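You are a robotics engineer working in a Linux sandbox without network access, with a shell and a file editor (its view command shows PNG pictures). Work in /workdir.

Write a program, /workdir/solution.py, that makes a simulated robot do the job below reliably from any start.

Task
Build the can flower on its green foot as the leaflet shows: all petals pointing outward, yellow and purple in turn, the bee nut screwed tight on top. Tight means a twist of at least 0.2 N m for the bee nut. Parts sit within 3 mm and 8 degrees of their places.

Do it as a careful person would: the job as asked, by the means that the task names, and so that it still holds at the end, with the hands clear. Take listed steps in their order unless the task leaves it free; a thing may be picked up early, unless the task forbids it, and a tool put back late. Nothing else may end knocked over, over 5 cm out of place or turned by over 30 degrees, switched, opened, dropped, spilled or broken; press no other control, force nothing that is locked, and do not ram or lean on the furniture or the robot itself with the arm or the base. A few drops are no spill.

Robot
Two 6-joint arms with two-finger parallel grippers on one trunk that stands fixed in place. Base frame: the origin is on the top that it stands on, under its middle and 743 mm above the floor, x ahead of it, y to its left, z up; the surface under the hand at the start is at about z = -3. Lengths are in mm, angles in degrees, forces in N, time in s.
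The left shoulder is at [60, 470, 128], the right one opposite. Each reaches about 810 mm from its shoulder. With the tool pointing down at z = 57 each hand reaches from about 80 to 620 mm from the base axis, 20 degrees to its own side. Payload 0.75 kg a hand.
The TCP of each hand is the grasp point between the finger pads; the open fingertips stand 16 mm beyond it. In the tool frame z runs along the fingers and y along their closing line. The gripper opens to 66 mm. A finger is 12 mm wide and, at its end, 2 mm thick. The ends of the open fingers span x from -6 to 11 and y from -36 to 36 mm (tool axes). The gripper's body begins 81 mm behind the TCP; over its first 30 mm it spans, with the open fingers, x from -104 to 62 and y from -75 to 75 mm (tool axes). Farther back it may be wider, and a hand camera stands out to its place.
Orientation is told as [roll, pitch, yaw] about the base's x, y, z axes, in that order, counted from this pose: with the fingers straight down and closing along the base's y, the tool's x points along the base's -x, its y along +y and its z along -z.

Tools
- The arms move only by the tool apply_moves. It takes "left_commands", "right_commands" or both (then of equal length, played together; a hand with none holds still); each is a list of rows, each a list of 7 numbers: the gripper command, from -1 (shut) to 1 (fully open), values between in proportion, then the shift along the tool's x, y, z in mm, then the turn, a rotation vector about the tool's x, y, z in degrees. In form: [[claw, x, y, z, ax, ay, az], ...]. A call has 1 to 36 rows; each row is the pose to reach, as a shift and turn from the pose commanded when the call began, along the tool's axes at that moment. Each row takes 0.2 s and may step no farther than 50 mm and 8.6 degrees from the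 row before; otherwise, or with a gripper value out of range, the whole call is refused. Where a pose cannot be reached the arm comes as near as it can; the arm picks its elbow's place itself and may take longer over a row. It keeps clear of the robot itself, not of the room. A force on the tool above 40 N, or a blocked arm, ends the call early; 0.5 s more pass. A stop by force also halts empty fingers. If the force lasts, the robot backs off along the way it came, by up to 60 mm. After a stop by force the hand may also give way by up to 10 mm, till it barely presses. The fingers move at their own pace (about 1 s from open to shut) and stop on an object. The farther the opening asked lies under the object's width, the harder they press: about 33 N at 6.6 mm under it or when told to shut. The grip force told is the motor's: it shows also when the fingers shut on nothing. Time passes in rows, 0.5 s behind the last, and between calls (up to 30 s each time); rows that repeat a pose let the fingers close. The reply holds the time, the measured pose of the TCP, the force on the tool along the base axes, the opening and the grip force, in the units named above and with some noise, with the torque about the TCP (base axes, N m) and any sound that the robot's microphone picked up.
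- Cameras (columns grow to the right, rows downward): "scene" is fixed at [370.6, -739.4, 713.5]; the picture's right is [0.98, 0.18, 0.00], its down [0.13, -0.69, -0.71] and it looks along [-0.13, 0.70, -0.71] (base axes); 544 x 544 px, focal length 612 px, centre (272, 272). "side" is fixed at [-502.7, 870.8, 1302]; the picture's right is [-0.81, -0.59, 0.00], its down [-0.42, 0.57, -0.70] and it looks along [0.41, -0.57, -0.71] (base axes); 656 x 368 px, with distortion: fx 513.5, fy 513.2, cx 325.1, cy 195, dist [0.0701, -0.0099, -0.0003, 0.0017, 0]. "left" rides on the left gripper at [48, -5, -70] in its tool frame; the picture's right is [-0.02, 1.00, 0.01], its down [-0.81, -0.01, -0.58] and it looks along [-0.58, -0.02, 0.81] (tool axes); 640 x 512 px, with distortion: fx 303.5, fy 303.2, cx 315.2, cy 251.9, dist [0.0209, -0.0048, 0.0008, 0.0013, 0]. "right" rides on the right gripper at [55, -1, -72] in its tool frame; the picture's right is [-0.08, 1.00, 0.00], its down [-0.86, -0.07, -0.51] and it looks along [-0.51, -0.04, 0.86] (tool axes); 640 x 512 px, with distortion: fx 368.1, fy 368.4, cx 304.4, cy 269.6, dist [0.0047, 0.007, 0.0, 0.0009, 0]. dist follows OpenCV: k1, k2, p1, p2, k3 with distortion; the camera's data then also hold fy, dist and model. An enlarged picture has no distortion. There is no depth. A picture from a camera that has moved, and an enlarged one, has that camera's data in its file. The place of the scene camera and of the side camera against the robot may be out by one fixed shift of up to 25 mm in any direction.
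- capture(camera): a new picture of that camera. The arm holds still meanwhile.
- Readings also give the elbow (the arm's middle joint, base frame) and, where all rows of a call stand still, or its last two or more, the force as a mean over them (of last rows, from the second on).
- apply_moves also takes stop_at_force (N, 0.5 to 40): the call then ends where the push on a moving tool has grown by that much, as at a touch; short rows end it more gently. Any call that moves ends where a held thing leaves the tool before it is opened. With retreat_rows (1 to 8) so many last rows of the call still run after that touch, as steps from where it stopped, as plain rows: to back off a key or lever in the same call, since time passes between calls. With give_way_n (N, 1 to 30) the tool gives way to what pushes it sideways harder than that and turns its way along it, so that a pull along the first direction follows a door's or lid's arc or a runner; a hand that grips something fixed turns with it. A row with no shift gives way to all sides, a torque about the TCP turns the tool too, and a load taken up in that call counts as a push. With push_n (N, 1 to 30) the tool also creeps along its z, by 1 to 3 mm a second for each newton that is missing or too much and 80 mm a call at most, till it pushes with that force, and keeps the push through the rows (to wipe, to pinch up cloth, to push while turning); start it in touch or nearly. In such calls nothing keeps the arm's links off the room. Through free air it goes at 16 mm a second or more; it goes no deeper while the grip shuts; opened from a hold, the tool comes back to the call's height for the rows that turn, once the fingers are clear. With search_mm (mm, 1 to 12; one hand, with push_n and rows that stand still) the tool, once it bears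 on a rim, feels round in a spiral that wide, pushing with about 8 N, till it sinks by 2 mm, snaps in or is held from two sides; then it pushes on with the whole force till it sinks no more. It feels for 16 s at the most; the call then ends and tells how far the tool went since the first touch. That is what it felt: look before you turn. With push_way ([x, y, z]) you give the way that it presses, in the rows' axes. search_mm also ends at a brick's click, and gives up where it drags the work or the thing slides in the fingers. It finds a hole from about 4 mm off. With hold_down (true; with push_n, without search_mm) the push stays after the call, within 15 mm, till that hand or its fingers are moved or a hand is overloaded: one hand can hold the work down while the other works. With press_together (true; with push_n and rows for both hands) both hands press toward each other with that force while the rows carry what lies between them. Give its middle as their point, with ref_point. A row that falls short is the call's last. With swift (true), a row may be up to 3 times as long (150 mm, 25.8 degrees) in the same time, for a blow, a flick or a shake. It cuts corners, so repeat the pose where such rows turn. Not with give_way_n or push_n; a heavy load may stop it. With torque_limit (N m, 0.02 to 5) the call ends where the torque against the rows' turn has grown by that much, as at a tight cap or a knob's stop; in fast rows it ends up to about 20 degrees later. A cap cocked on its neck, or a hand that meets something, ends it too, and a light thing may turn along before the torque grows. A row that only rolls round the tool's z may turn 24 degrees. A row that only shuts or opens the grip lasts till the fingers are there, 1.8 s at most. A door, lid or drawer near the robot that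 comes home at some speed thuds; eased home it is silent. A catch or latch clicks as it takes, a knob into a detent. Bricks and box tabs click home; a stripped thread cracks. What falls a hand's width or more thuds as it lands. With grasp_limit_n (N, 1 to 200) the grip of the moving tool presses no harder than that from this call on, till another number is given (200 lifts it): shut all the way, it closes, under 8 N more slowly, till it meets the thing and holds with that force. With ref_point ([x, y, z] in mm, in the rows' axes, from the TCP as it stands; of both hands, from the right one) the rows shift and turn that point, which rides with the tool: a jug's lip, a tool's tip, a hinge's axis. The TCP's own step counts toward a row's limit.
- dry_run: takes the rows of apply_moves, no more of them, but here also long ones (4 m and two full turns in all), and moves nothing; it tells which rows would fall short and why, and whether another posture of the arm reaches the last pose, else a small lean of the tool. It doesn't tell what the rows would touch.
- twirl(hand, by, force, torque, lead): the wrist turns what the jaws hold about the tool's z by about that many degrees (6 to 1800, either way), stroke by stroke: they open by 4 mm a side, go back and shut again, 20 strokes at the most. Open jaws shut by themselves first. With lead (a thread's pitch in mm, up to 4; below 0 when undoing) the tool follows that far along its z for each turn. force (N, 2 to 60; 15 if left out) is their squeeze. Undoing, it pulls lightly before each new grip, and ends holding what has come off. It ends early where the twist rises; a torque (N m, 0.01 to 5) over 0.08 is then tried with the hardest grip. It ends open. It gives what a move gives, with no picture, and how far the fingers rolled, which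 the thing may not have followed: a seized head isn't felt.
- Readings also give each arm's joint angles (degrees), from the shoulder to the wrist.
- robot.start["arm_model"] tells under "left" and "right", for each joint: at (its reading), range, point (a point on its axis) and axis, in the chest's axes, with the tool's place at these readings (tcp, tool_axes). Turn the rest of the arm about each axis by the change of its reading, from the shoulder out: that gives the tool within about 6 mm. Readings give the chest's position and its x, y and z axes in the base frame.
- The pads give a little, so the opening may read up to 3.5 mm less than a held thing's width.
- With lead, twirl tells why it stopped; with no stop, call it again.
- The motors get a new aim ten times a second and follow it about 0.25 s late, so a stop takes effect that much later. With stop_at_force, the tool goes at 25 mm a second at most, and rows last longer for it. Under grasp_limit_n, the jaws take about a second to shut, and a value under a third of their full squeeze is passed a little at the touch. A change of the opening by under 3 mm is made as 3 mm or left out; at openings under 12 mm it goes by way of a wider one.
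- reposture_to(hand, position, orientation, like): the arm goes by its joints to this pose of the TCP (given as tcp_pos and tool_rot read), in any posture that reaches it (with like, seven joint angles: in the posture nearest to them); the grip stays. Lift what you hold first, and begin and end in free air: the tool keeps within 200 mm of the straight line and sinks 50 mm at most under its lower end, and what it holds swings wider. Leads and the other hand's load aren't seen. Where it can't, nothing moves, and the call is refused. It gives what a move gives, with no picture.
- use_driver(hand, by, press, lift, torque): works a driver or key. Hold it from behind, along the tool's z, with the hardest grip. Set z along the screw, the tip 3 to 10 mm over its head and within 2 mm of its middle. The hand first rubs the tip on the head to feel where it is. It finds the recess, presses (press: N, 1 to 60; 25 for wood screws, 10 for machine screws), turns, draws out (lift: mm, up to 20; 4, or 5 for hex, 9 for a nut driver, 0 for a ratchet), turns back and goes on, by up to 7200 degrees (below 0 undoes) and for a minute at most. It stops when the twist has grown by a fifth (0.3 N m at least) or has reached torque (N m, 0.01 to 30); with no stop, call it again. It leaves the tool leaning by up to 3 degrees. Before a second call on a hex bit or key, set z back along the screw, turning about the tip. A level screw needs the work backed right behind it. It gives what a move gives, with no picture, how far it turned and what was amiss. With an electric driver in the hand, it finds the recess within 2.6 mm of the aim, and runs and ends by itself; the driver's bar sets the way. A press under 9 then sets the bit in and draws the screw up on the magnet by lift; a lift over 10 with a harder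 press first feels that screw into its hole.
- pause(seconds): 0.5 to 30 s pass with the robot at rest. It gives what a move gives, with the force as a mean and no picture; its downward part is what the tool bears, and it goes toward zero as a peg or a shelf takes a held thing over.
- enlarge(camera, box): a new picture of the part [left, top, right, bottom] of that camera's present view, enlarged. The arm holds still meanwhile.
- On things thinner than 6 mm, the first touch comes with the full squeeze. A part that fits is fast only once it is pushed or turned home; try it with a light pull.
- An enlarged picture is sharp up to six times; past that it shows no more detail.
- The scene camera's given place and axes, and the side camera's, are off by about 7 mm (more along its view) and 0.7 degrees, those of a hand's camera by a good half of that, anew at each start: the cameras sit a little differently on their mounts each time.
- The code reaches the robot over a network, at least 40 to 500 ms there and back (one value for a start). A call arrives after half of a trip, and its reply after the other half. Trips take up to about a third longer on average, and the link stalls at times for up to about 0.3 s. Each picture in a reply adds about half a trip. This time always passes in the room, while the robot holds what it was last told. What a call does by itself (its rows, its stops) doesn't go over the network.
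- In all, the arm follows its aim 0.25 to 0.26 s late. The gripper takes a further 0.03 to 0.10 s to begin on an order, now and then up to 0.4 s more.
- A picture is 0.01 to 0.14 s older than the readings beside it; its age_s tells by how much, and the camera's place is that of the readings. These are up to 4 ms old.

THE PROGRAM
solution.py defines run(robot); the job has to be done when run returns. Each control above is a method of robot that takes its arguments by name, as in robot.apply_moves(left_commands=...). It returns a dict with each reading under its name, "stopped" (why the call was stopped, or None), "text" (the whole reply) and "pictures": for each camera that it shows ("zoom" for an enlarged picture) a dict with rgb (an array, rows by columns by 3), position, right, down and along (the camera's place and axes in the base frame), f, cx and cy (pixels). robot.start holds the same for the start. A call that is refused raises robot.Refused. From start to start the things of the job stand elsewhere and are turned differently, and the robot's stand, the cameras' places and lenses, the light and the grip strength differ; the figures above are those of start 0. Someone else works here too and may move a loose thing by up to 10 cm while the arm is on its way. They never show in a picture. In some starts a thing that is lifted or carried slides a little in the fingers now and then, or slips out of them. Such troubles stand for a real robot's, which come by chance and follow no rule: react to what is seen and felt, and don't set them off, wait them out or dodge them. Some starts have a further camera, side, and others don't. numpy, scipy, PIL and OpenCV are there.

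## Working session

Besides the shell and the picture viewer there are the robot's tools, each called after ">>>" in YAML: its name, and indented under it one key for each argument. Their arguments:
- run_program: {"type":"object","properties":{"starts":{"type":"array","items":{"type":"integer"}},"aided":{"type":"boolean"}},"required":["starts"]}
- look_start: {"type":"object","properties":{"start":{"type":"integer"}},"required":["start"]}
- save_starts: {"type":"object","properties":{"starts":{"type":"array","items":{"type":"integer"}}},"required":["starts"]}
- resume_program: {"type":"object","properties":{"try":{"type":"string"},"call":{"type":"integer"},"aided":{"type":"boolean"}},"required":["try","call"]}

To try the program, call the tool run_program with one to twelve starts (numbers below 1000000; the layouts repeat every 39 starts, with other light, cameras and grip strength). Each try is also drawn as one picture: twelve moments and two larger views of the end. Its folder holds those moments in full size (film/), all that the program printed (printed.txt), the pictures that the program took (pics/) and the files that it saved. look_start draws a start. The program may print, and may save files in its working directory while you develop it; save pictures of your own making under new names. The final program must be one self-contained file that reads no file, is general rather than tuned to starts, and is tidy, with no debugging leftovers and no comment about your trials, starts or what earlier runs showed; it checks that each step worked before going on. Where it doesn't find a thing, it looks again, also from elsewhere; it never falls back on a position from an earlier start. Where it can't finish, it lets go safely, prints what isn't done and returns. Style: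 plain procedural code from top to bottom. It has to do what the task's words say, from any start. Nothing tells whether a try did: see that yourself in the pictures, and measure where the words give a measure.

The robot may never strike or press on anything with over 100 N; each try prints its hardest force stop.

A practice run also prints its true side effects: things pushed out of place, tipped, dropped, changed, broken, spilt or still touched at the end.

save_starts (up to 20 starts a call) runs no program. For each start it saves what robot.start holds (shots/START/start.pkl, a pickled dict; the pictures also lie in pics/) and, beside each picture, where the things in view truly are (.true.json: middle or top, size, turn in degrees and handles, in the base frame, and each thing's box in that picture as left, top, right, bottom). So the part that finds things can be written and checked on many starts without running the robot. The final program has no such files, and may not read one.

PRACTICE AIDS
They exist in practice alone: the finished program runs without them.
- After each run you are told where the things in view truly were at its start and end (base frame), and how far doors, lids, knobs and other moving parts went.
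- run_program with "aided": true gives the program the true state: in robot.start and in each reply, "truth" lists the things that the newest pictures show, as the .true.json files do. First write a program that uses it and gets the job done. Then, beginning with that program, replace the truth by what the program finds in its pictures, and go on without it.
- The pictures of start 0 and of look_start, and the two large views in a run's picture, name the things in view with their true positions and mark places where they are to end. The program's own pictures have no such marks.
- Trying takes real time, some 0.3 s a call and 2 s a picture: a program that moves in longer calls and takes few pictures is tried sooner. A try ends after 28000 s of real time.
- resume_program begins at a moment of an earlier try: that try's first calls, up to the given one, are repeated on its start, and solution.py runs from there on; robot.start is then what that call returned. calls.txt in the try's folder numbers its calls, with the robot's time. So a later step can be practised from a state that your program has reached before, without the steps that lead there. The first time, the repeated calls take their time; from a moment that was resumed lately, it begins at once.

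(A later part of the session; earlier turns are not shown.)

>>> run_program:
  starts: [1,9,0]

```text
start 1: the program ran to its end; ended at 320 s after 382 calls; force stops 0; side effects: the hand isn't clear of cf foot; picture: runs/016_start1/film.png
truly, at the start (base frame, mm): flower foot middle [383.0, 240.0, 73.0], turned -94.0 degrees; long stem bead middle [190.0, -42.0, 10.0], turned 39.0 degrees; pair of leaves middle [338.0, 381.0, 5.0], turned -178.0 degrees; long stem bead middle [401.0, 143.0, 10.0], turned -24.0 degrees; large slotted disc middle [282.0, 61.0, 10.0], turned 6.0 degrees; spacer bead middle [233.0, 445.0, 6.0], turned 99.0 degrees; small slotted disc middle [139.0, 231.0, 10.0], turned 94.0 degrees; domed bead middle [499.0, 371.0, 5.0], turned -84.0 degrees; large petal middle [223.0, -149.0, 1.0], turned -68.0 degrees; large petal middle [259.0, 235.0, 1.0], turned 53.0 degrees; large petal middle [86.0, 66.0, 1.0], turned -32.0 degrees; large petal middle [489.0, -116.0, 1.0], turned 12.0 degrees; large petal middle [384.0, 33.0, 1.0], turned 45.0 degrees; large petal middle [362.0, -95.0, 1.0], turned -5.0 degrees; small petal middle [270.0, 517.0, 9.0], turned 102.0 degrees; small petal middle [405.0, 570.0, 9.0], turned 48.0 degrees
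truly, at the end (base frame, mm): flower foot middle [383.0, 240.0, 73.0], turned -94.0 degrees; long stem bead middle [383.0, 240.0, 60.0], turned -88.0 degrees; pair of leaves middle [383.0, 240.0, 43.0], turned 178.0 degrees; long stem bead middle [383.0, 239.0, 27.0], turned -41.0 degrees; large slotted disc middle [383.0, 240.0, 81.0], turned -63.0 degrees; spacer bead middle [233.0, 445.0, 6.0], turned 99.0 degrees; small slotted disc middle [139.0, 231.0, 10.0], turned 94.0 degrees; domed bead middle [499.0, 371.0, 5.0], turned -84.0 degrees; large petal middle [223.0, -149.0, 1.0], turned -68.0 degrees; large petal middle [443.0, 236.0, 84.0], turned -3.0 degrees; large petal middle [86.0, 66.0, 1.0], turned -32.0 degrees; large petal middle [489.0, -116.0, 1.0], turned 12.0 degrees; large petal middle [323.0, 243.0, 84.0], turned 175.0 degrees; large petal middle [356.0, 294.0, 84.0], turned 117.0 degrees; small petal middle [270.0, 517.0, 9.0], turned 102.0 degrees; small petal middle [405.0, 570.0, 9.0], turned 48.0 degrees
Setback: the large petal did not go in.
{'calls': 382, 'pics': 201} 513 38

start 9: the program ran to its end; ended at 330 s after 370 calls; force stops 0; side effects: none; picture: runs/016_start9/film.png
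truly, at the start (base frame, mm): flower foot middle [349.0, -6.0, 70.0], turned -112.0 degrees; long stem bead middle [255.0, 209.0, 8.0], turned -163.0 degrees; pair of leaves middle [348.0, 204.0, 3.0], turned -11.0 degrees; long stem bead middle [173.0, 271.0, 8.0], turned 89.0 degrees; large slotted disc middle [371.0, -145.0, 8.0], turned -13.0 degrees; spacer bead middle [90.0, 15.0, 4.0], turned -43.0 degrees; small slotted disc middle [283.0, 116.0, 8.0], turned -176.0 degrees; domed bead middle [392.0, 113.0, 3.0], turned -60.0 degrees; large petal middle [168.0, -305.0, 0.0], turned 18.0 degrees; large petal middle [170.0, -158.0, 0.0], turned -33.0 degrees; large petal middle [267.0, -167.0, 0.0], turned 53.0 degrees; large petal middle [377.0, -329.0, 0.0], turned 158.0 degrees; large petal middle [155.0, -80.0, 0.0], turned -21.0 degrees; large petal middle [489.0, -273.0, 0.0], turned -17.0 degrees; small petal middle [380.0, 274.0, 9.0], turned -147.0 degrees; small petal middle [120.0, 210.0, 8.0], turned 149.0 degrees
truly, at the end (base frame, mm): flower foot middle [349.0, -6.0, 70.0], turned -112.0 degrees; long stem bead middle [348.0, -5.0, 25.0], turned -63.0 degrees; pair of leaves middle [348.0, -6.0, 41.0], turned -90.0 degrees; long stem bead middle [349.0, -5.0, 57.0], turned -165.0 degrees; large slotted disc middle [348.0, -6.0, 78.0], turned 152.0 degrees; spacer bead middle [90.0, 15.0, 4.0], turned -43.0 degrees; small slotted disc middle [283.0, 116.0, 8.0], turned -176.0 degrees; domed bead middle [392.0, 113.0, 3.0], turned -60.0 degrees; large petal middle [168.0, -305.0, 0.0], turned 18.0 degrees; large petal middle [349.0, -64.0, 78.0], turned -90.0 degrees; large petal middle [400.0, -34.0, 79.0], turned -30.0 degrees; large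 petal middle [377.0, -329.0, 0.0], turned 158.0 degrees; large petal middle [299.0, -37.0, 79.0], turned -147.0 degrees; large petal middle [489.0, -273.0, 0.0], turned -17.0 degrees; small petal middle [380.0, 274.0, 9.0], turned -147.0 degrees; small petal middle [120.0, 210.0, 8.0], turned 149.0 degrees
{'calls': 370, 'pics': 186} 494 36

start 0: the program ran to its end; ended at 525 s after 688 calls; force stops 0; side effects: none; picture: runs/016_start0/film.png
truly, at the start (base frame, mm): flower foot middle [148.0, 49.0, 71.0], turned 98.0 degrees; long stem bead middle [232.0, 20.0, 8.0], turned -172.0 degrees; pair of leaves middle [407.0, -26.0, 3.0], turned 6.0 degrees; long stem bead middle [178.0, 148.0, 8.0], turned 109.0 degrees; large slotted disc middle [338.0, -226.0, 8.0], turned -75.0 degrees; spacer bead middle [240.0, -131.0, 4.0], turned -59.0 degrees; small slotted disc middle [414.0, 65.0, 8.0], turned -76.0 degrees; domed bead middle [465.0, -366.0, 3.0], turned 26.0 degrees; large petal middle [342.0, -102.0, -1.0], turned -27.0 degrees; large petal middle [289.0, -3.0, -1.0], turned -7.0 degrees; large petal middle [198.0, -361.0, 7.0], turned 141.0 degrees; large petal middle [138.0, -101.0, -1.0], turned 26.0 degrees; large petal middle [109.0, -231.0, -1.0], turned 157.0 degrees; large petal middle [422.0, -216.0, -1.0], turned -163.0 degrees; small petal middle [417.0, 208.0, 7.0], turned -133.0 degrees; small petal middle [417.0, -122.0, 7.0], turned -94.0 degrees
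truly, at the end (base frame, mm): flower foot middle [154.0, 51.0, 71.0], turned 105.0 degrees; long stem bead middle [153.0, 50.0, 25.0], turned -105.0 degrees; pair of leaves middle [153.0, 50.0, 42.0], turned 0.0 degrees; long stem bead middle [154.0, 51.0, 58.0], turned -64.0 degrees; large slotted disc middle [154.0, 50.0, 79.0], turned 110.0 degrees; spacer bead middle [240.0, -131.0, 4.0], turned -59.0 degrees; small slotted disc middle [414.0, 65.0, 8.0], turned -76.0 degrees; domed bead middle [465.0, -366.0, 3.0], turned 26.0 degrees; large petal middle [342.0, -102.0, -1.0], turned -27.0 degrees; large petal middle [289.0, -3.0, -1.0], turned -7.0 degrees; large petal middle [198.0, -361.0, 7.0], turned 141.0 degrees; large petal middle [138.0, -101.0, -1.0], turned 26.0 degrees; large petal middle [109.0, -231.0, -1.0], turned 157.0 degrees; large petal middle [422.0, -216.0, -1.0], turned -163.0 degrees; small petal middle [417.0, 208.0, 7.0], turned -133.0 degrees; small petal middle [417.0, -122.0, 7.0], turned -94.0 degrees
Setback: the large disc does not sit in its place.
Setback: stopped in row 5 (left hand): the held thing left the tool; the commanded pose is now the measured one.
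{'calls': 688, 'pics': 507} 836 62
```

```bash
cd /workdir && wc -l src/* dev/* && ls runs
```

```text
     99 src/00_head.py
    195 src/10_arm.py
    150 src/20_shapes.py
    123 src/30_space.py
    158 src/40_pictures.py
    227 src/50_fitting.py
     63 src/55_map.py
    256 src/60_survey.py
    136 src/65_looking.py
    241 src/70_planning.py
    125 src/80_handling.py
     63 src/90_job.py
      0 dev/__pycache__
     13 dev/a1.py
     23 dev/a2.py
     15 dev/a3.py
     20 dev/a4.py
     29 dev/a5.py
     22 dev/b1.py
      9 dev/b2.py
     32 dev/b3.py
     13 dev/b4.py
     39 dev/b5.py
      5 dev/b6.py
      6 dev/b7.py
      9 dev/b8.py
     32 dev/b9.py
      2 dev/build.sh
     26 dev/c1.py
     12 dev/c2.py
      6 dev/c3.py
      1 dev/cal1.pkl
     18 dev/d1.py
     17 dev/d10.py
     22 dev/d2.py
     13 dev/d3.py
     37 dev/d4.py
     37 dev/d5.py
     23 dev/d6.py
     14 dev/d7.py
     14 dev/d8.py
     16 dev/d9.py
     12 dev/disc7.pkl
     51 dev/e1.py
     37 dev/e2.py
     20 dev/e3.py
     13 dev/e4.py
      5 dev/e5.py
      8 dev/e6.py
      3 dev/ed.py
    106 dev/fit0.py
     81 dev/hooks.py
     83 dev/lib0.py
     17 dev/mont.py
     76 dev/obs11.pkl
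     29 dev/off.py
     20 dev/rect.py
      1 dev/scales.npy
      7 dev/truth.py
      2 dev/use.sh
   2932 totalwc: dev/__pycache__: Is a directory
```

```bash
cd /workdir && cat src/00_*.py src/10_*.py src/20_*.py
```

```text
"""Builds the can flower with two arms and their hand cameras.

Lengths are in mm and angles in degrees. Poses are 4 x 4 matrices, in the base frame unless told otherwise.
"""
import itertools

import cv2
import numpy as np
from numpy.linalg import inv, norm
from scipy.optimize import least_squares
from scipy.spatial import ConvexHull, cKDTree
from scipy.spatial.transform import Rotation

HANDS = ("left", "right")
UP = np.array([0.0, 0.0, 1.0])

LINK = {}    # the robot and its latest readings
ARMS = {}    # for each hand: its command, friction and calibration
WORLD = {}   # what has been seen on the table
SHAPES = {}  # the models of the parts, at their present size


class Setback(Exception):
    """A step did not work; it may be tried again."""


# ---------------------------------------------------------------- geometry

def rot(vector):
    return Rotation.from_rotvec(np.radians(vector)).as_matrix()


def rot_vector(matrix):
    return np.degrees(Rotation.from_matrix(matrix).as_rotvec())


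def frame(matrix=None, place=(0, 0, 0)):
    pose = np.eye(4)
    if matrix is not None:
        pose[:3, :3] = matrix
    pose[:3, 3] = place
    return pose


def shift(x=0.0, y=0.0, z=0.0):
    return frame(None, (x, y, z))


def turn(axis, angle):
    """A turn about "x", "y" or "z"."""
    i, j = {"x": (1, 2), "y": (2, 0), "z": (0, 1)}[axis]
    pose = np.eye(4)
    pose[i, i] = pose[j, j] = np.cos(np.radians(angle))
    pose[j, i] = np.sin(np.radians(angle))
    pose[i, j] = -pose[j, i]
    return pose


def nudge(six):
    return frame(rot(six[3:6]), six[:3])


def six_of(pose):
    return np.r_[pose[:3, 3], rot_vector(pose[:3, :3])]


def moved(pose, points):
    return np.asarray(points) @ pose[:3, :3].T + pose[:3, 3]


def unit(vector):
    return vector / (norm(vector, axis=-1, keepdims=True) + 1e-12)


def wrap(angle, period=360.0):
    return (angle + period / 2) % period - period / 2


def bearing(vector):
    return np.degrees(np.arctan2(vector[1], vector[0]))


def angle_between(a, b):
    return np.degrees(np.arctan2(norm(np.cross(a, b)), np.dot(a, b)))


def aligned(pose, axis):
    """The pose turned the shortest way about its origin till its z runs along the axis."""
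    swing = unit(np.cross(pose[:3, 2], axis)) * angle_between(pose[:3, 2], axis)
    return frame(rot(swing) @ pose[:3, :3], pose[:3, 3])


def straight(start, end, step=12.0, swing=6.0):
    """Poses along the straight way from start (left out) to end."""
    way, twist = end[:3, 3] - start[:3, 3], rot_vector(start[:3, :3].T @ end[:3, :3])
    count = max(1, int(np.ceil(max(norm(way) / step, norm(twist) / swing))))
    return [frame(start[:3, :3] @ rot(twist * t), start[:3, 3] + way * t) for t in np.arange(1, count + 1) / count]


# ---------------------------------------------------------------- the arms

JOINTS = [0, 1, 3, 4, 5, 6]
UPPER_ARM, FOREARM, HAND_LENGTH = np.array([59.55, 0.0, 300.0]), 300.0, 199.75
LOWEST = np.array([-165.0, -95.0, 26.0, -165.0, 14.0, -170.0])
HIGHEST = np.array([165.0, 66.0, 170.0, 165.0, 121.0, 170.0])
DEAD_BAND = np.array([0.13, 0.75, 0.35, 0.10, 0.10, 0.15])
FULL_GAP = 66.0


def set_up_arms(robot):
    LINK.update(robot=robot, last=robot.start)
    for hand in HANDS:
        model = robot.start["arm_model"][hand]
        side = np.sign(model["axis"][0][2])
        roll, pitch, yaw = 5 * np.round(np.array(robot.start[hand + "_tool_rot"]) / 5)
        ARMS[hand] = dict(
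            shoulder=np.add(model["point"][1], np.round(robot.start["chest position"])),
            signs=np.array([side, 1, 1, side, 1, side]), offsets=np.zeros(6), gap=FULL_GAP, load=None,
            command=told_pose(robot.start[hand + "_tcp_pos"], [roll, pitch, yaw]),
            bias=np.zeros(6), band=DEAD_BAND.copy(), casts=[], finger_score=0.0)
        mount = inv(read_pose(hand)) @ camera_frame(robot.start["pictures"][hand])
        ARMS[hand].update(told_mount=mount, sighted_mount=mount, mount=mount, lens=lens_of(robot.start["pictures"][hand]))


def told_pose(place, angles):
    return frame(Rotation.from_euler("xyz", angles, degrees=True).as_matrix(), place) @ turn("y", 180)


def read_pose(hand):
    return told_pose(LINK["last"][hand + "_tcp_pos"], LINK["last"][hand + "_tool_rot"])


def camera_frame(picture):
    axes = np.array([picture["right"], picture["down"], picture["along"]]).T
    return frame(Rotation.from_matrix(axes).as_matrix(), picture["position"])


def lens_of(picture):
    return dict(focal=picture["f"], centre=np.array([picture["cx"], picture["cy"]]) - 0.5,
                size=np.array(np.shape(picture["rgb"])[1::-1]))


def other(hand):
    return HANDS[1 - HANDS.index(hand)]


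def forward(hand, joints):
    q = joints * ARMS[hand]["signs"]
    elbow = shift(*ARMS[hand]["shoulder"]) @ turn("z", q[0]) @ turn("y", q[1]) @ shift(*UPPER_ARM)
    wrist = elbow @ turn("y", q[2]) @ shift(z=FOREARM) @ turn("z", q[3]) @ turn("y", q[4])
    return wrist @ turn("z", q[5]) @ shift(z=HAND_LENGTH)


def inverse(hand, poses):
    """The joint angles, elbow up, for one pose or for a stack of them."""
    poses = np.asarray(poses)
    x, y, z = np.moveaxis(poses[..., :3, 3] - HAND_LENGTH * poses[..., :3, 2] - ARMS[hand]["shoulder"], -1, 0)
    upper, crook = norm(UPPER_ARM), np.arctan2(UPPER_ARM[0], UPPER_ARM[2])
    bend = np.arccos(np.clip((x * x + y * y + z * z - upper ** 2 - FOREARM ** 2) / (2 * upper * FOREARM), -1, 1))
    waist = np.arctan2(y, x)
    lean = np.arctan2(np.hypot(x, y), z) - np.arctan2(FOREARM * np.sin(bend), upper + FOREARM * np.cos(bend))
    forearm = Rotation.from_euler("ZY", np.stack([waist, lean + bend], -1)).as_matrix()
    rest = np.swapaxes(forearm, -1, -2) @ poses[..., :3, :3]
    joints = [waist, lean - crook, bend + crook, np.arctan2(rest[..., 1, 2], rest[..., 0, 2]),
              np.arccos(np.clip(rest[..., 2, 2], -1, 1)), np.arctan2(rest[..., 2, 1], -rest[..., 2, 0])]
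    return np.degrees(np.stack(joints, -1)) * ARMS[hand]["signs"]


def joints_for(hand, poses):
    """The joint readings at which the tool truly has these poses."""
    return wrap(inverse(hand, poses) - ARMS[hand]["offsets"])


def pose_at(hand, joints):
    return forward(hand, joints + ARMS[hand]["offsets"])


def joint_room(joints):
    return np.minimum(joints - LOWEST, HIGHEST - joints).min(-1)


def jacobian(hand, joints):
    back = inv(forward(hand, joints))
    return np.stack([six_of(back @ forward(hand, joints + step)) * 100 for step in np.eye(6) / 100], 1)


def read_joints(hand):
    """The joint readings, made finer by the reading of the tool's pose."""
    joints = np.array(LINK["last"][hand + "_joint angles"])[JOINTS]
    slope = jacobian(hand, joints)
    rest = six_of(inv(forward(hand, joints)) @ read_pose(hand))
    return joints + np.linalg.solve(slope.T @ slope + np.eye(6), slope.T @ rest)


def tool_pose(hand):
    return pose_at(hand, read_joints(hand))


def finger_gap(hand):
    return LINK["last"][hand + "_finger_gap"]


def coming_gap(hand):
    """The opening that the fingers have, or take with the next move."""
    return finger_gap(hand) if ARMS[hand]["load"] else ARMS[hand]["gap"]


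def call(name, **arguments):
    try:
        reply = getattr(LINK["robot"], name)(**arguments)
    except LINK["robot"].Refused as refusal:
        raise Setback(f"{name} was refused: {refusal}") from None
    if "left_tcp_pos" in reply:
        LINK["last"] = reply
    return reply


def rows_for(hand, poses):
    back, claw = inv(ARMS[hand]["command"]), 2 * ARMS[hand]["gap"] / FULL_GAP - 1
    return {hand + "_commands": [[float(claw)] + six_of(back @ pose).tolist() for pose in poses]}


def send(hand, poses, **options):
    """Plays commanded poses as rows, and keeps track of where the command stands."""
    arm = ARMS[hand]
    for first in range(0, len(poses), 36):
        batch = poses[first:first + 36]
        reply = call("apply_moves", **rows_for(hand, batch), **options)
        arm["command"] = batch[-1]
        if reply["stopped"] or "out of reach" in reply["text"]:
            arm["command"] = read_pose(hand)
            raise Setback(reply["stopped"] or "the arm fell short")
    return reply


def follow(hand, path, rest=0, **options):
    """Leads the joints along a path, commanding each beyond its aim by what friction holds back."""
    arm = ARMS[hand]
    start = at = read_joints(hand)
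    way, poses = np.zeros(6), []
    reach, swing = (140.0, 24.0) if options.get("swift") else (48.0, 8.3)
    for joints in path:
        way = np.clip(0.5 * way + (joints - at) / 0.08, -1, 1)
        order, at = joints - arm["bias"] + arm["band"] * way, joints
        poses += straight(poses[-1] if poses else arm["command"], forward(hand, order), reach, swing)
    send(hand, poses + poses[-1:] * rest, **options)
    return start, way


def learn_friction(hand, aim, way):
    arm = ARMS[hand]
    miss = np.clip(read_joints(hand) - aim, -0.6, 0.6)
    arm["bias"] = np.clip(arm["bias"] + 0.55 * miss, -3.0, 3.0)
    arm["band"] = np.clip(arm["band"] - 0.06 * miss * way, 0.5 * DEAD_BAND, 1.8 * DEAD_BAND)


def glide(hand, goal, step=12.0, rest=1, free=True):
    """Moves the tool in a straight line. It is free if it is to touch nothing at the end."""
    path = joints_for(hand, straight(tool_pose(hand), goal, step))
    if joint_room(path).min() < -3 or np.abs(np.diff([read_joints(hand), *path], axis=0)).max() > 45:
        raise Setback("the way is out of reach")
    _, way = follow(hand, path, rest)
    if free:
        learn_friction(hand, path[-1], way)


def miss_of(hand, goal, point):
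    """How far a point that rides with the tool lies from where the goal puts it."""
    return moved(tool_pose(hand), point) - moved(goal, point)


def settle(hand, goal, point=(0, 0, 12), across=0.6, along=1.2, tries=8):
    """Corrects the tool's pose till the point is where the goal puts it."""
    for _ in range(tries):
        miss = miss_of(hand, goal, point)
        if norm(miss[:2]) < across and abs(miss[2]) < along:
            return True
        glide(hand, goal, rest=0)
    return False


def set_gap(hand, gap, **options):
    ARMS[hand]["gap"] = float(np.clip(gap, 0, FULL_GAP))
    return send(hand, [ARMS[hand]["command"]], **options)


def swing_path(hand, start, end):
    """A straight way in joint space, in steps of one row."""
    poses = [forward(hand, start + (end - start) * t) for t in np.linspace(0, 1, 7)]
    steps = np.array([six_of(inv(a) @ b) for a, b in zip(poses, poses[1:])])
    count = int(6 * max(norm(steps[:, :3], axis=1).max() / 45, norm(steps[:, 3:], axis=1).max() / 16)) + 1
    return [start + (end - start) * t for t in np.arange(1, count + 1) / count]


# ---------------------------------------------------------------- the parts' shapes
# A piece is a convex solid with sampled edges. An edge sample holds its point, its direction, the normals of
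# the faces on its two sides, and its sharpness: 1 for a ridge, -1 for a hollow, 0 if it shows only in outline.

STACK = ["bead", "leaves", "bead", "large disc", "spacer", "small disc", "dome", "bee"]
PETAL_OF = {"large disc": "large petal", "small disc": "small petal"}
KIT = {("foot", "green"): 1, ("bead", "green"): 2, ("leaves", "green"): 1, ("large disc", "wood"): 1,
       ("large petal", "purple"): 3, ("large petal", "yellow"): 3, ("spacer", "white"): 1,
       ("small disc", "wood"): 1, ("small petal", "teal"): 6, ("dome", "orange"): 1, ("bee", "brass"): 1}
LARGE_BLADE = [2.2, 3.4, 5.5, 7.7, 10.1, 12.5, 14.75, 16.7, 18.05, 18.7, 18.2, 16.6, 13.4, 8.5, 0]
SMALL_BLADE = [2.2, 3.1, 4.6, 6.3, 8.15, 10.0, 11.7, 13.2, 14.3, 14.7, 14.35, 13.0, 10.55, 6.7, 0]
LEAF_BLADE = [3.0, 4.75, 6.5, 8.15, 9.55, 10.7, 11.5, 11.9, 11.9, 11.45, 10.5, 9.0, 6.95, 4.3, 0]


def circle(radius, height, count, start=0.0):
    angles = np.radians(start) + np.arange(count) * 2 * np.pi / count
    return np.c_[radius * np.cos(angles), radius * np.sin(angles), np.full(count, float(height))]


def between(a, b, spacing):
    count = max(1, int(round(norm(np.subtract(b, a)) / spacing)))
    return np.add(a, np.outer((np.arange(count) + 0.5) / count, np.subtract(b, a)))


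def edge_samples(points, ways, first, second, sharp):
    columns = [np.broadcast_to(column, points.shape) for column in (points, ways, first, second)]
    return np.c_[np.hstack(columns), np.full(len(points), float(sharp))]


def turned_piece(profile, sharp=(), painted=True):
    """A round piece, from (radius, height) pairs that run up its outside and then inward."""
    profile = np.array(profile, float)
    normals = unit(np.diff(profile, axis=0)[:, ::-1] * [1, -1])
    edges, skin = [], []
    for i in range(1, len(profile) - 1):
        count = int(np.clip(5 * profile[i, 0], 20, 110))
        hollow = np.linalg.det(normals[i - 1:i + 1]) < -0.5
        edges.append(edge_samples(circle(*profile[i], count), circle(1, 0, count, 90), circle(*normals[i - 1], count),
                                  circle(*normals[i], count), -1 if hollow else i in sharp))
    for low, high, normal in zip(profile, profile[1:], normals):
        for radius, height in between(low, high, 3.0):
            count = int(2 * radius) + 3
            skin.append(np.c_[circle(radius, height, count), circle(*normal, count)])
        if high[1] - low[1] > 1.4:
            for spot in between(low, high, max(1.1, norm(high - low) / 45)):
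                edges.append(edge_samples(circle(*spot, 48), circle(*unit(high - low), 48), circle(*normal, 48, -3.75),
                                          circle(*normal, 48, 3.75), False))
    corners = np.vstack([circle(radius, height, 14) for radius, height in profile])
    return dict(edges=np.vstack(edges), skin=np.vstack(skin), corners=corners, painted=painted)


def blade_piece(pose, length, widths):
    side = np.c_[np.linspace(0, length, len(widths)), widths, np.zeros(len(widths))]
    rim = moved(pose, np.vstack([side, side[-2::-1] * [1, -1, 1]]))
    edges = [edge_samples(between(a, b, 1.6), unit(b - a), pose[:3, 2], -pose[:3, 2], True)
             for a, b in zip(rim, rim[1:])]
    face = np.vstack([np.linspace(spot, spot * [1, -1, 1], int(spot[1] / 1.6) + 1) for spot in side])
    skin = np.c_[moved(pose, face), np.tile(pose[:3, 2], (len(face), 1))]
    return dict(edges=np.vstack(edges), skin=skin, corners=np.vstack([rim, rim - 0.3 * pose[:3, 2]]), painted=True)


def tab_piece():
    quarters = np.array([[1, 1, 1], [-1, 1, 1], [-1, -1, 1], [1, -1, 1]])
    top, knee, tip = quarters * [4, 1.5, 0], quarters * [4, 1.5, -7.7], quarters * [2.8, 0.3, -9.7]
    walls, slopes = circle(1, 0, 4, 90), circle(0.86, -0.51, 4, 90)
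    edges, skin = [], []
    for i in range(4):
        j = (i + 1) % 4
        for a, b, first, second in ((top[j], knee[j], walls[i], walls[j]), (knee[j], tip[j], slopes[i], slopes[j]),
                                    (knee[i], knee[j], walls[i], slopes[i]), (tip[i], tip[j], slopes[i], -UP)):
            edges.append(edge_samples(between(a, b, 1.1), unit(b - a), first, second, False))
        skin.append(np.c_[np.vstack([between(top[i], knee[i], 3), tip[i]]), np.tile(walls[i], (4, 1))])
    return dict(edges=np.vstack(edges), skin=np.vstack(skin), corners=np.vstack([top, knee, tip]), painted=False)


def plate_piece(radius):
    piece = turned_piece([(4.5, 0), (radius - 0.6, 0), (radius, 0.55), (radius, 9.4), (radius - 0.6, 10), (10, 10)])
    for angle in range(0, 360, 60):
        slot = moved(turn("z", angle) @ shift(radius - 8, 0, 10),
                     [[-4.23, -1.73, 0], [4.23, -1.73, 0], [4.23, 1.73, 0], [-4.23, 1.73, 0]])
        sides = [edge_samples(between(a, b, 1.2), unit(b - a), UP, UP, True) for a, b in zip(slot, slot[[1, 2, 3, 0]])]
        piece["edges"] = np.vstack([piece["edges"], *sides])
    return piece


def bead_piece(radius, height, foot, crown):
    """A bored piece. Foot and crown give the rounding of an end: its ring's radius and depth, and its height."""
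    profile = [(3.45, 2), (3.45, 1.05), (4.5, 0), (foot[0], foot[1]), (radius, foot[2]), (radius, height - crown[2]),
               (crown[0], height - crown[1]), (4.5, height), (3.45, height - 1.05), (3.45, height - 2)]
    return turned_piece(profile, sharp=(1, 2, 3, 6, 7, 8))


def design():
    """The pieces of each kind of part at full size."""
    knob = turned_piece([(0, 0), (5.55, 0), (5.88, 0.4), (5.88, 9.5), (5.55, 10), (0, 10)], sharp=(4,))
    root = shift(4, 0, 1.5) @ turn("y", -14)
    leaf = shift(6.8, 0, 1.65) @ turn("y", -10.1)
    hub = turned_piece([(10.5, 10), (10, 10), (10, 21), (9, 22), (4.45, 22), (3.45, 20.95), (3.45, 20)], (3, 4, 5))
    figure = turned_piece([(0, 12.5), (10, 14), (11.5, 18), (11.5, 26), (0, 27)], painted=False)
    return {
        "foot": [turned_piece([(49, 0), (50, 0.55), (50, 10.8), (49.4, 11.9), (11, 18.4), (0, 18.4)]),
                 turned_piece([(3.5, 18.4), (2.92, 18.4), (2.92, 151), (1.9, 152.6), (0, 152.6)], painted=False)],
        "bead": [bead_piece(9, 22, (8.1, 0.9, 3), (8.1, 0.9, 3))],
        "spacer": [bead_piece(10, 14, (9.4, 0.6, 2), (9.4, 0.6, 2))],
        "dome": [bead_piece(14, 12, (13.2, 0, 0.8), (12, 0.95, 3.4))],
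        "leaves": [dict(bead_piece(7.95, 12, (7.6, 0.3, 0.9), (7.6, 0.3, 0.9)), painted=False),
                   blade_piece(leaf, 54, LEAF_BLADE), blade_piece(turn("z", 180) @ leaf, 54, LEAF_BLADE)],
        "large disc": [plate_piece(42), hub],
        "small disc": [plate_piece(36), hub],
        "large petal": [knob, tab_piece(), blade_piece(root, 60, LARGE_BLADE)],
        "small petal": [knob, tab_piece(), blade_piece(root, 42, SMALL_BLADE)],
        "bee": [turned_piece([(3, 0), (12.5, 0), (13, 1), (13, 11), (12.55, 12), (0, 12)], sharp=(4,)),
                dict(figure, edges=np.zeros((0, 13)))]}


def planes_of(corners):
    return np.unique(ConvexHull(corners).equations.round(4), axis=0)


def build_shapes(scale):
    WORLD["scale"] = scale
    for kind, pieces in design().items():
        corners = [piece["corners"] * scale for piece in pieces]
        hull = np.vstack(corners)
        shape = dict(corners=corners, planes=[planes_of(points) for points in corners], height=hull[:, 2].max(),
                     middle=(hull.min(0) + hull.max(0)) / 2, hull=hull[ConvexHull(hull).vertices])
        shape["radius"] = norm(hull - shape["middle"], axis=1).max()
        for name in ("edges", "skin"):
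            shape[name] = np.vstack([piece[name] for piece in pieces])
            shape[name][:, :3] *= scale
            shape[name + " piece"] = np.repeat(range(len(pieces)), [len(piece[name]) for piece in pieces])
        shape["painted"] = np.array([piece["painted"] for piece in pieces])[shape["skin piece"]]
        shape["period"] = 360 if "petal" in kind else 60 if "disc" in kind else 180 if kind == "leaves" else 0
        shape["rests"] = {name: shift(z=-moved(pose, hull)[:, 2].min()) @ pose for name, pose in leanings(kind).items()}
        SHAPES[kind] = shape


def leanings(kind):
    """The ways in which a part can lie on the table."""
    upright, over = np.eye(4), turn("x", 180)
    if "petal" in kind:
        nod, rise, flop = (22.6, 17.8, 5.1) if kind == "large petal" else (26.2, 16.7, 1.9)
        return {"upright": turn("y", nod), "on its tab": upright, "over": turn("y", -flop) @ over,
                "left side": turn("y", -rise) @ turn("x", -90), "right side": turn("y", -rise) @ turn("x", 90)}
    if "disc" in kind:
        return {"upright": upright, "over": turn("x", 160 if kind == "large disc" else 156)}
    lying = {"bead": ["side"], "spacer": ["side"], "dome": ["side", "over"], "bee": ["side"], "leaves": ["over"]}
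    return {"upright": upright, **{name: over if name == "over" else turn("x", 90) for name in lying.get(kind, [])}}
```

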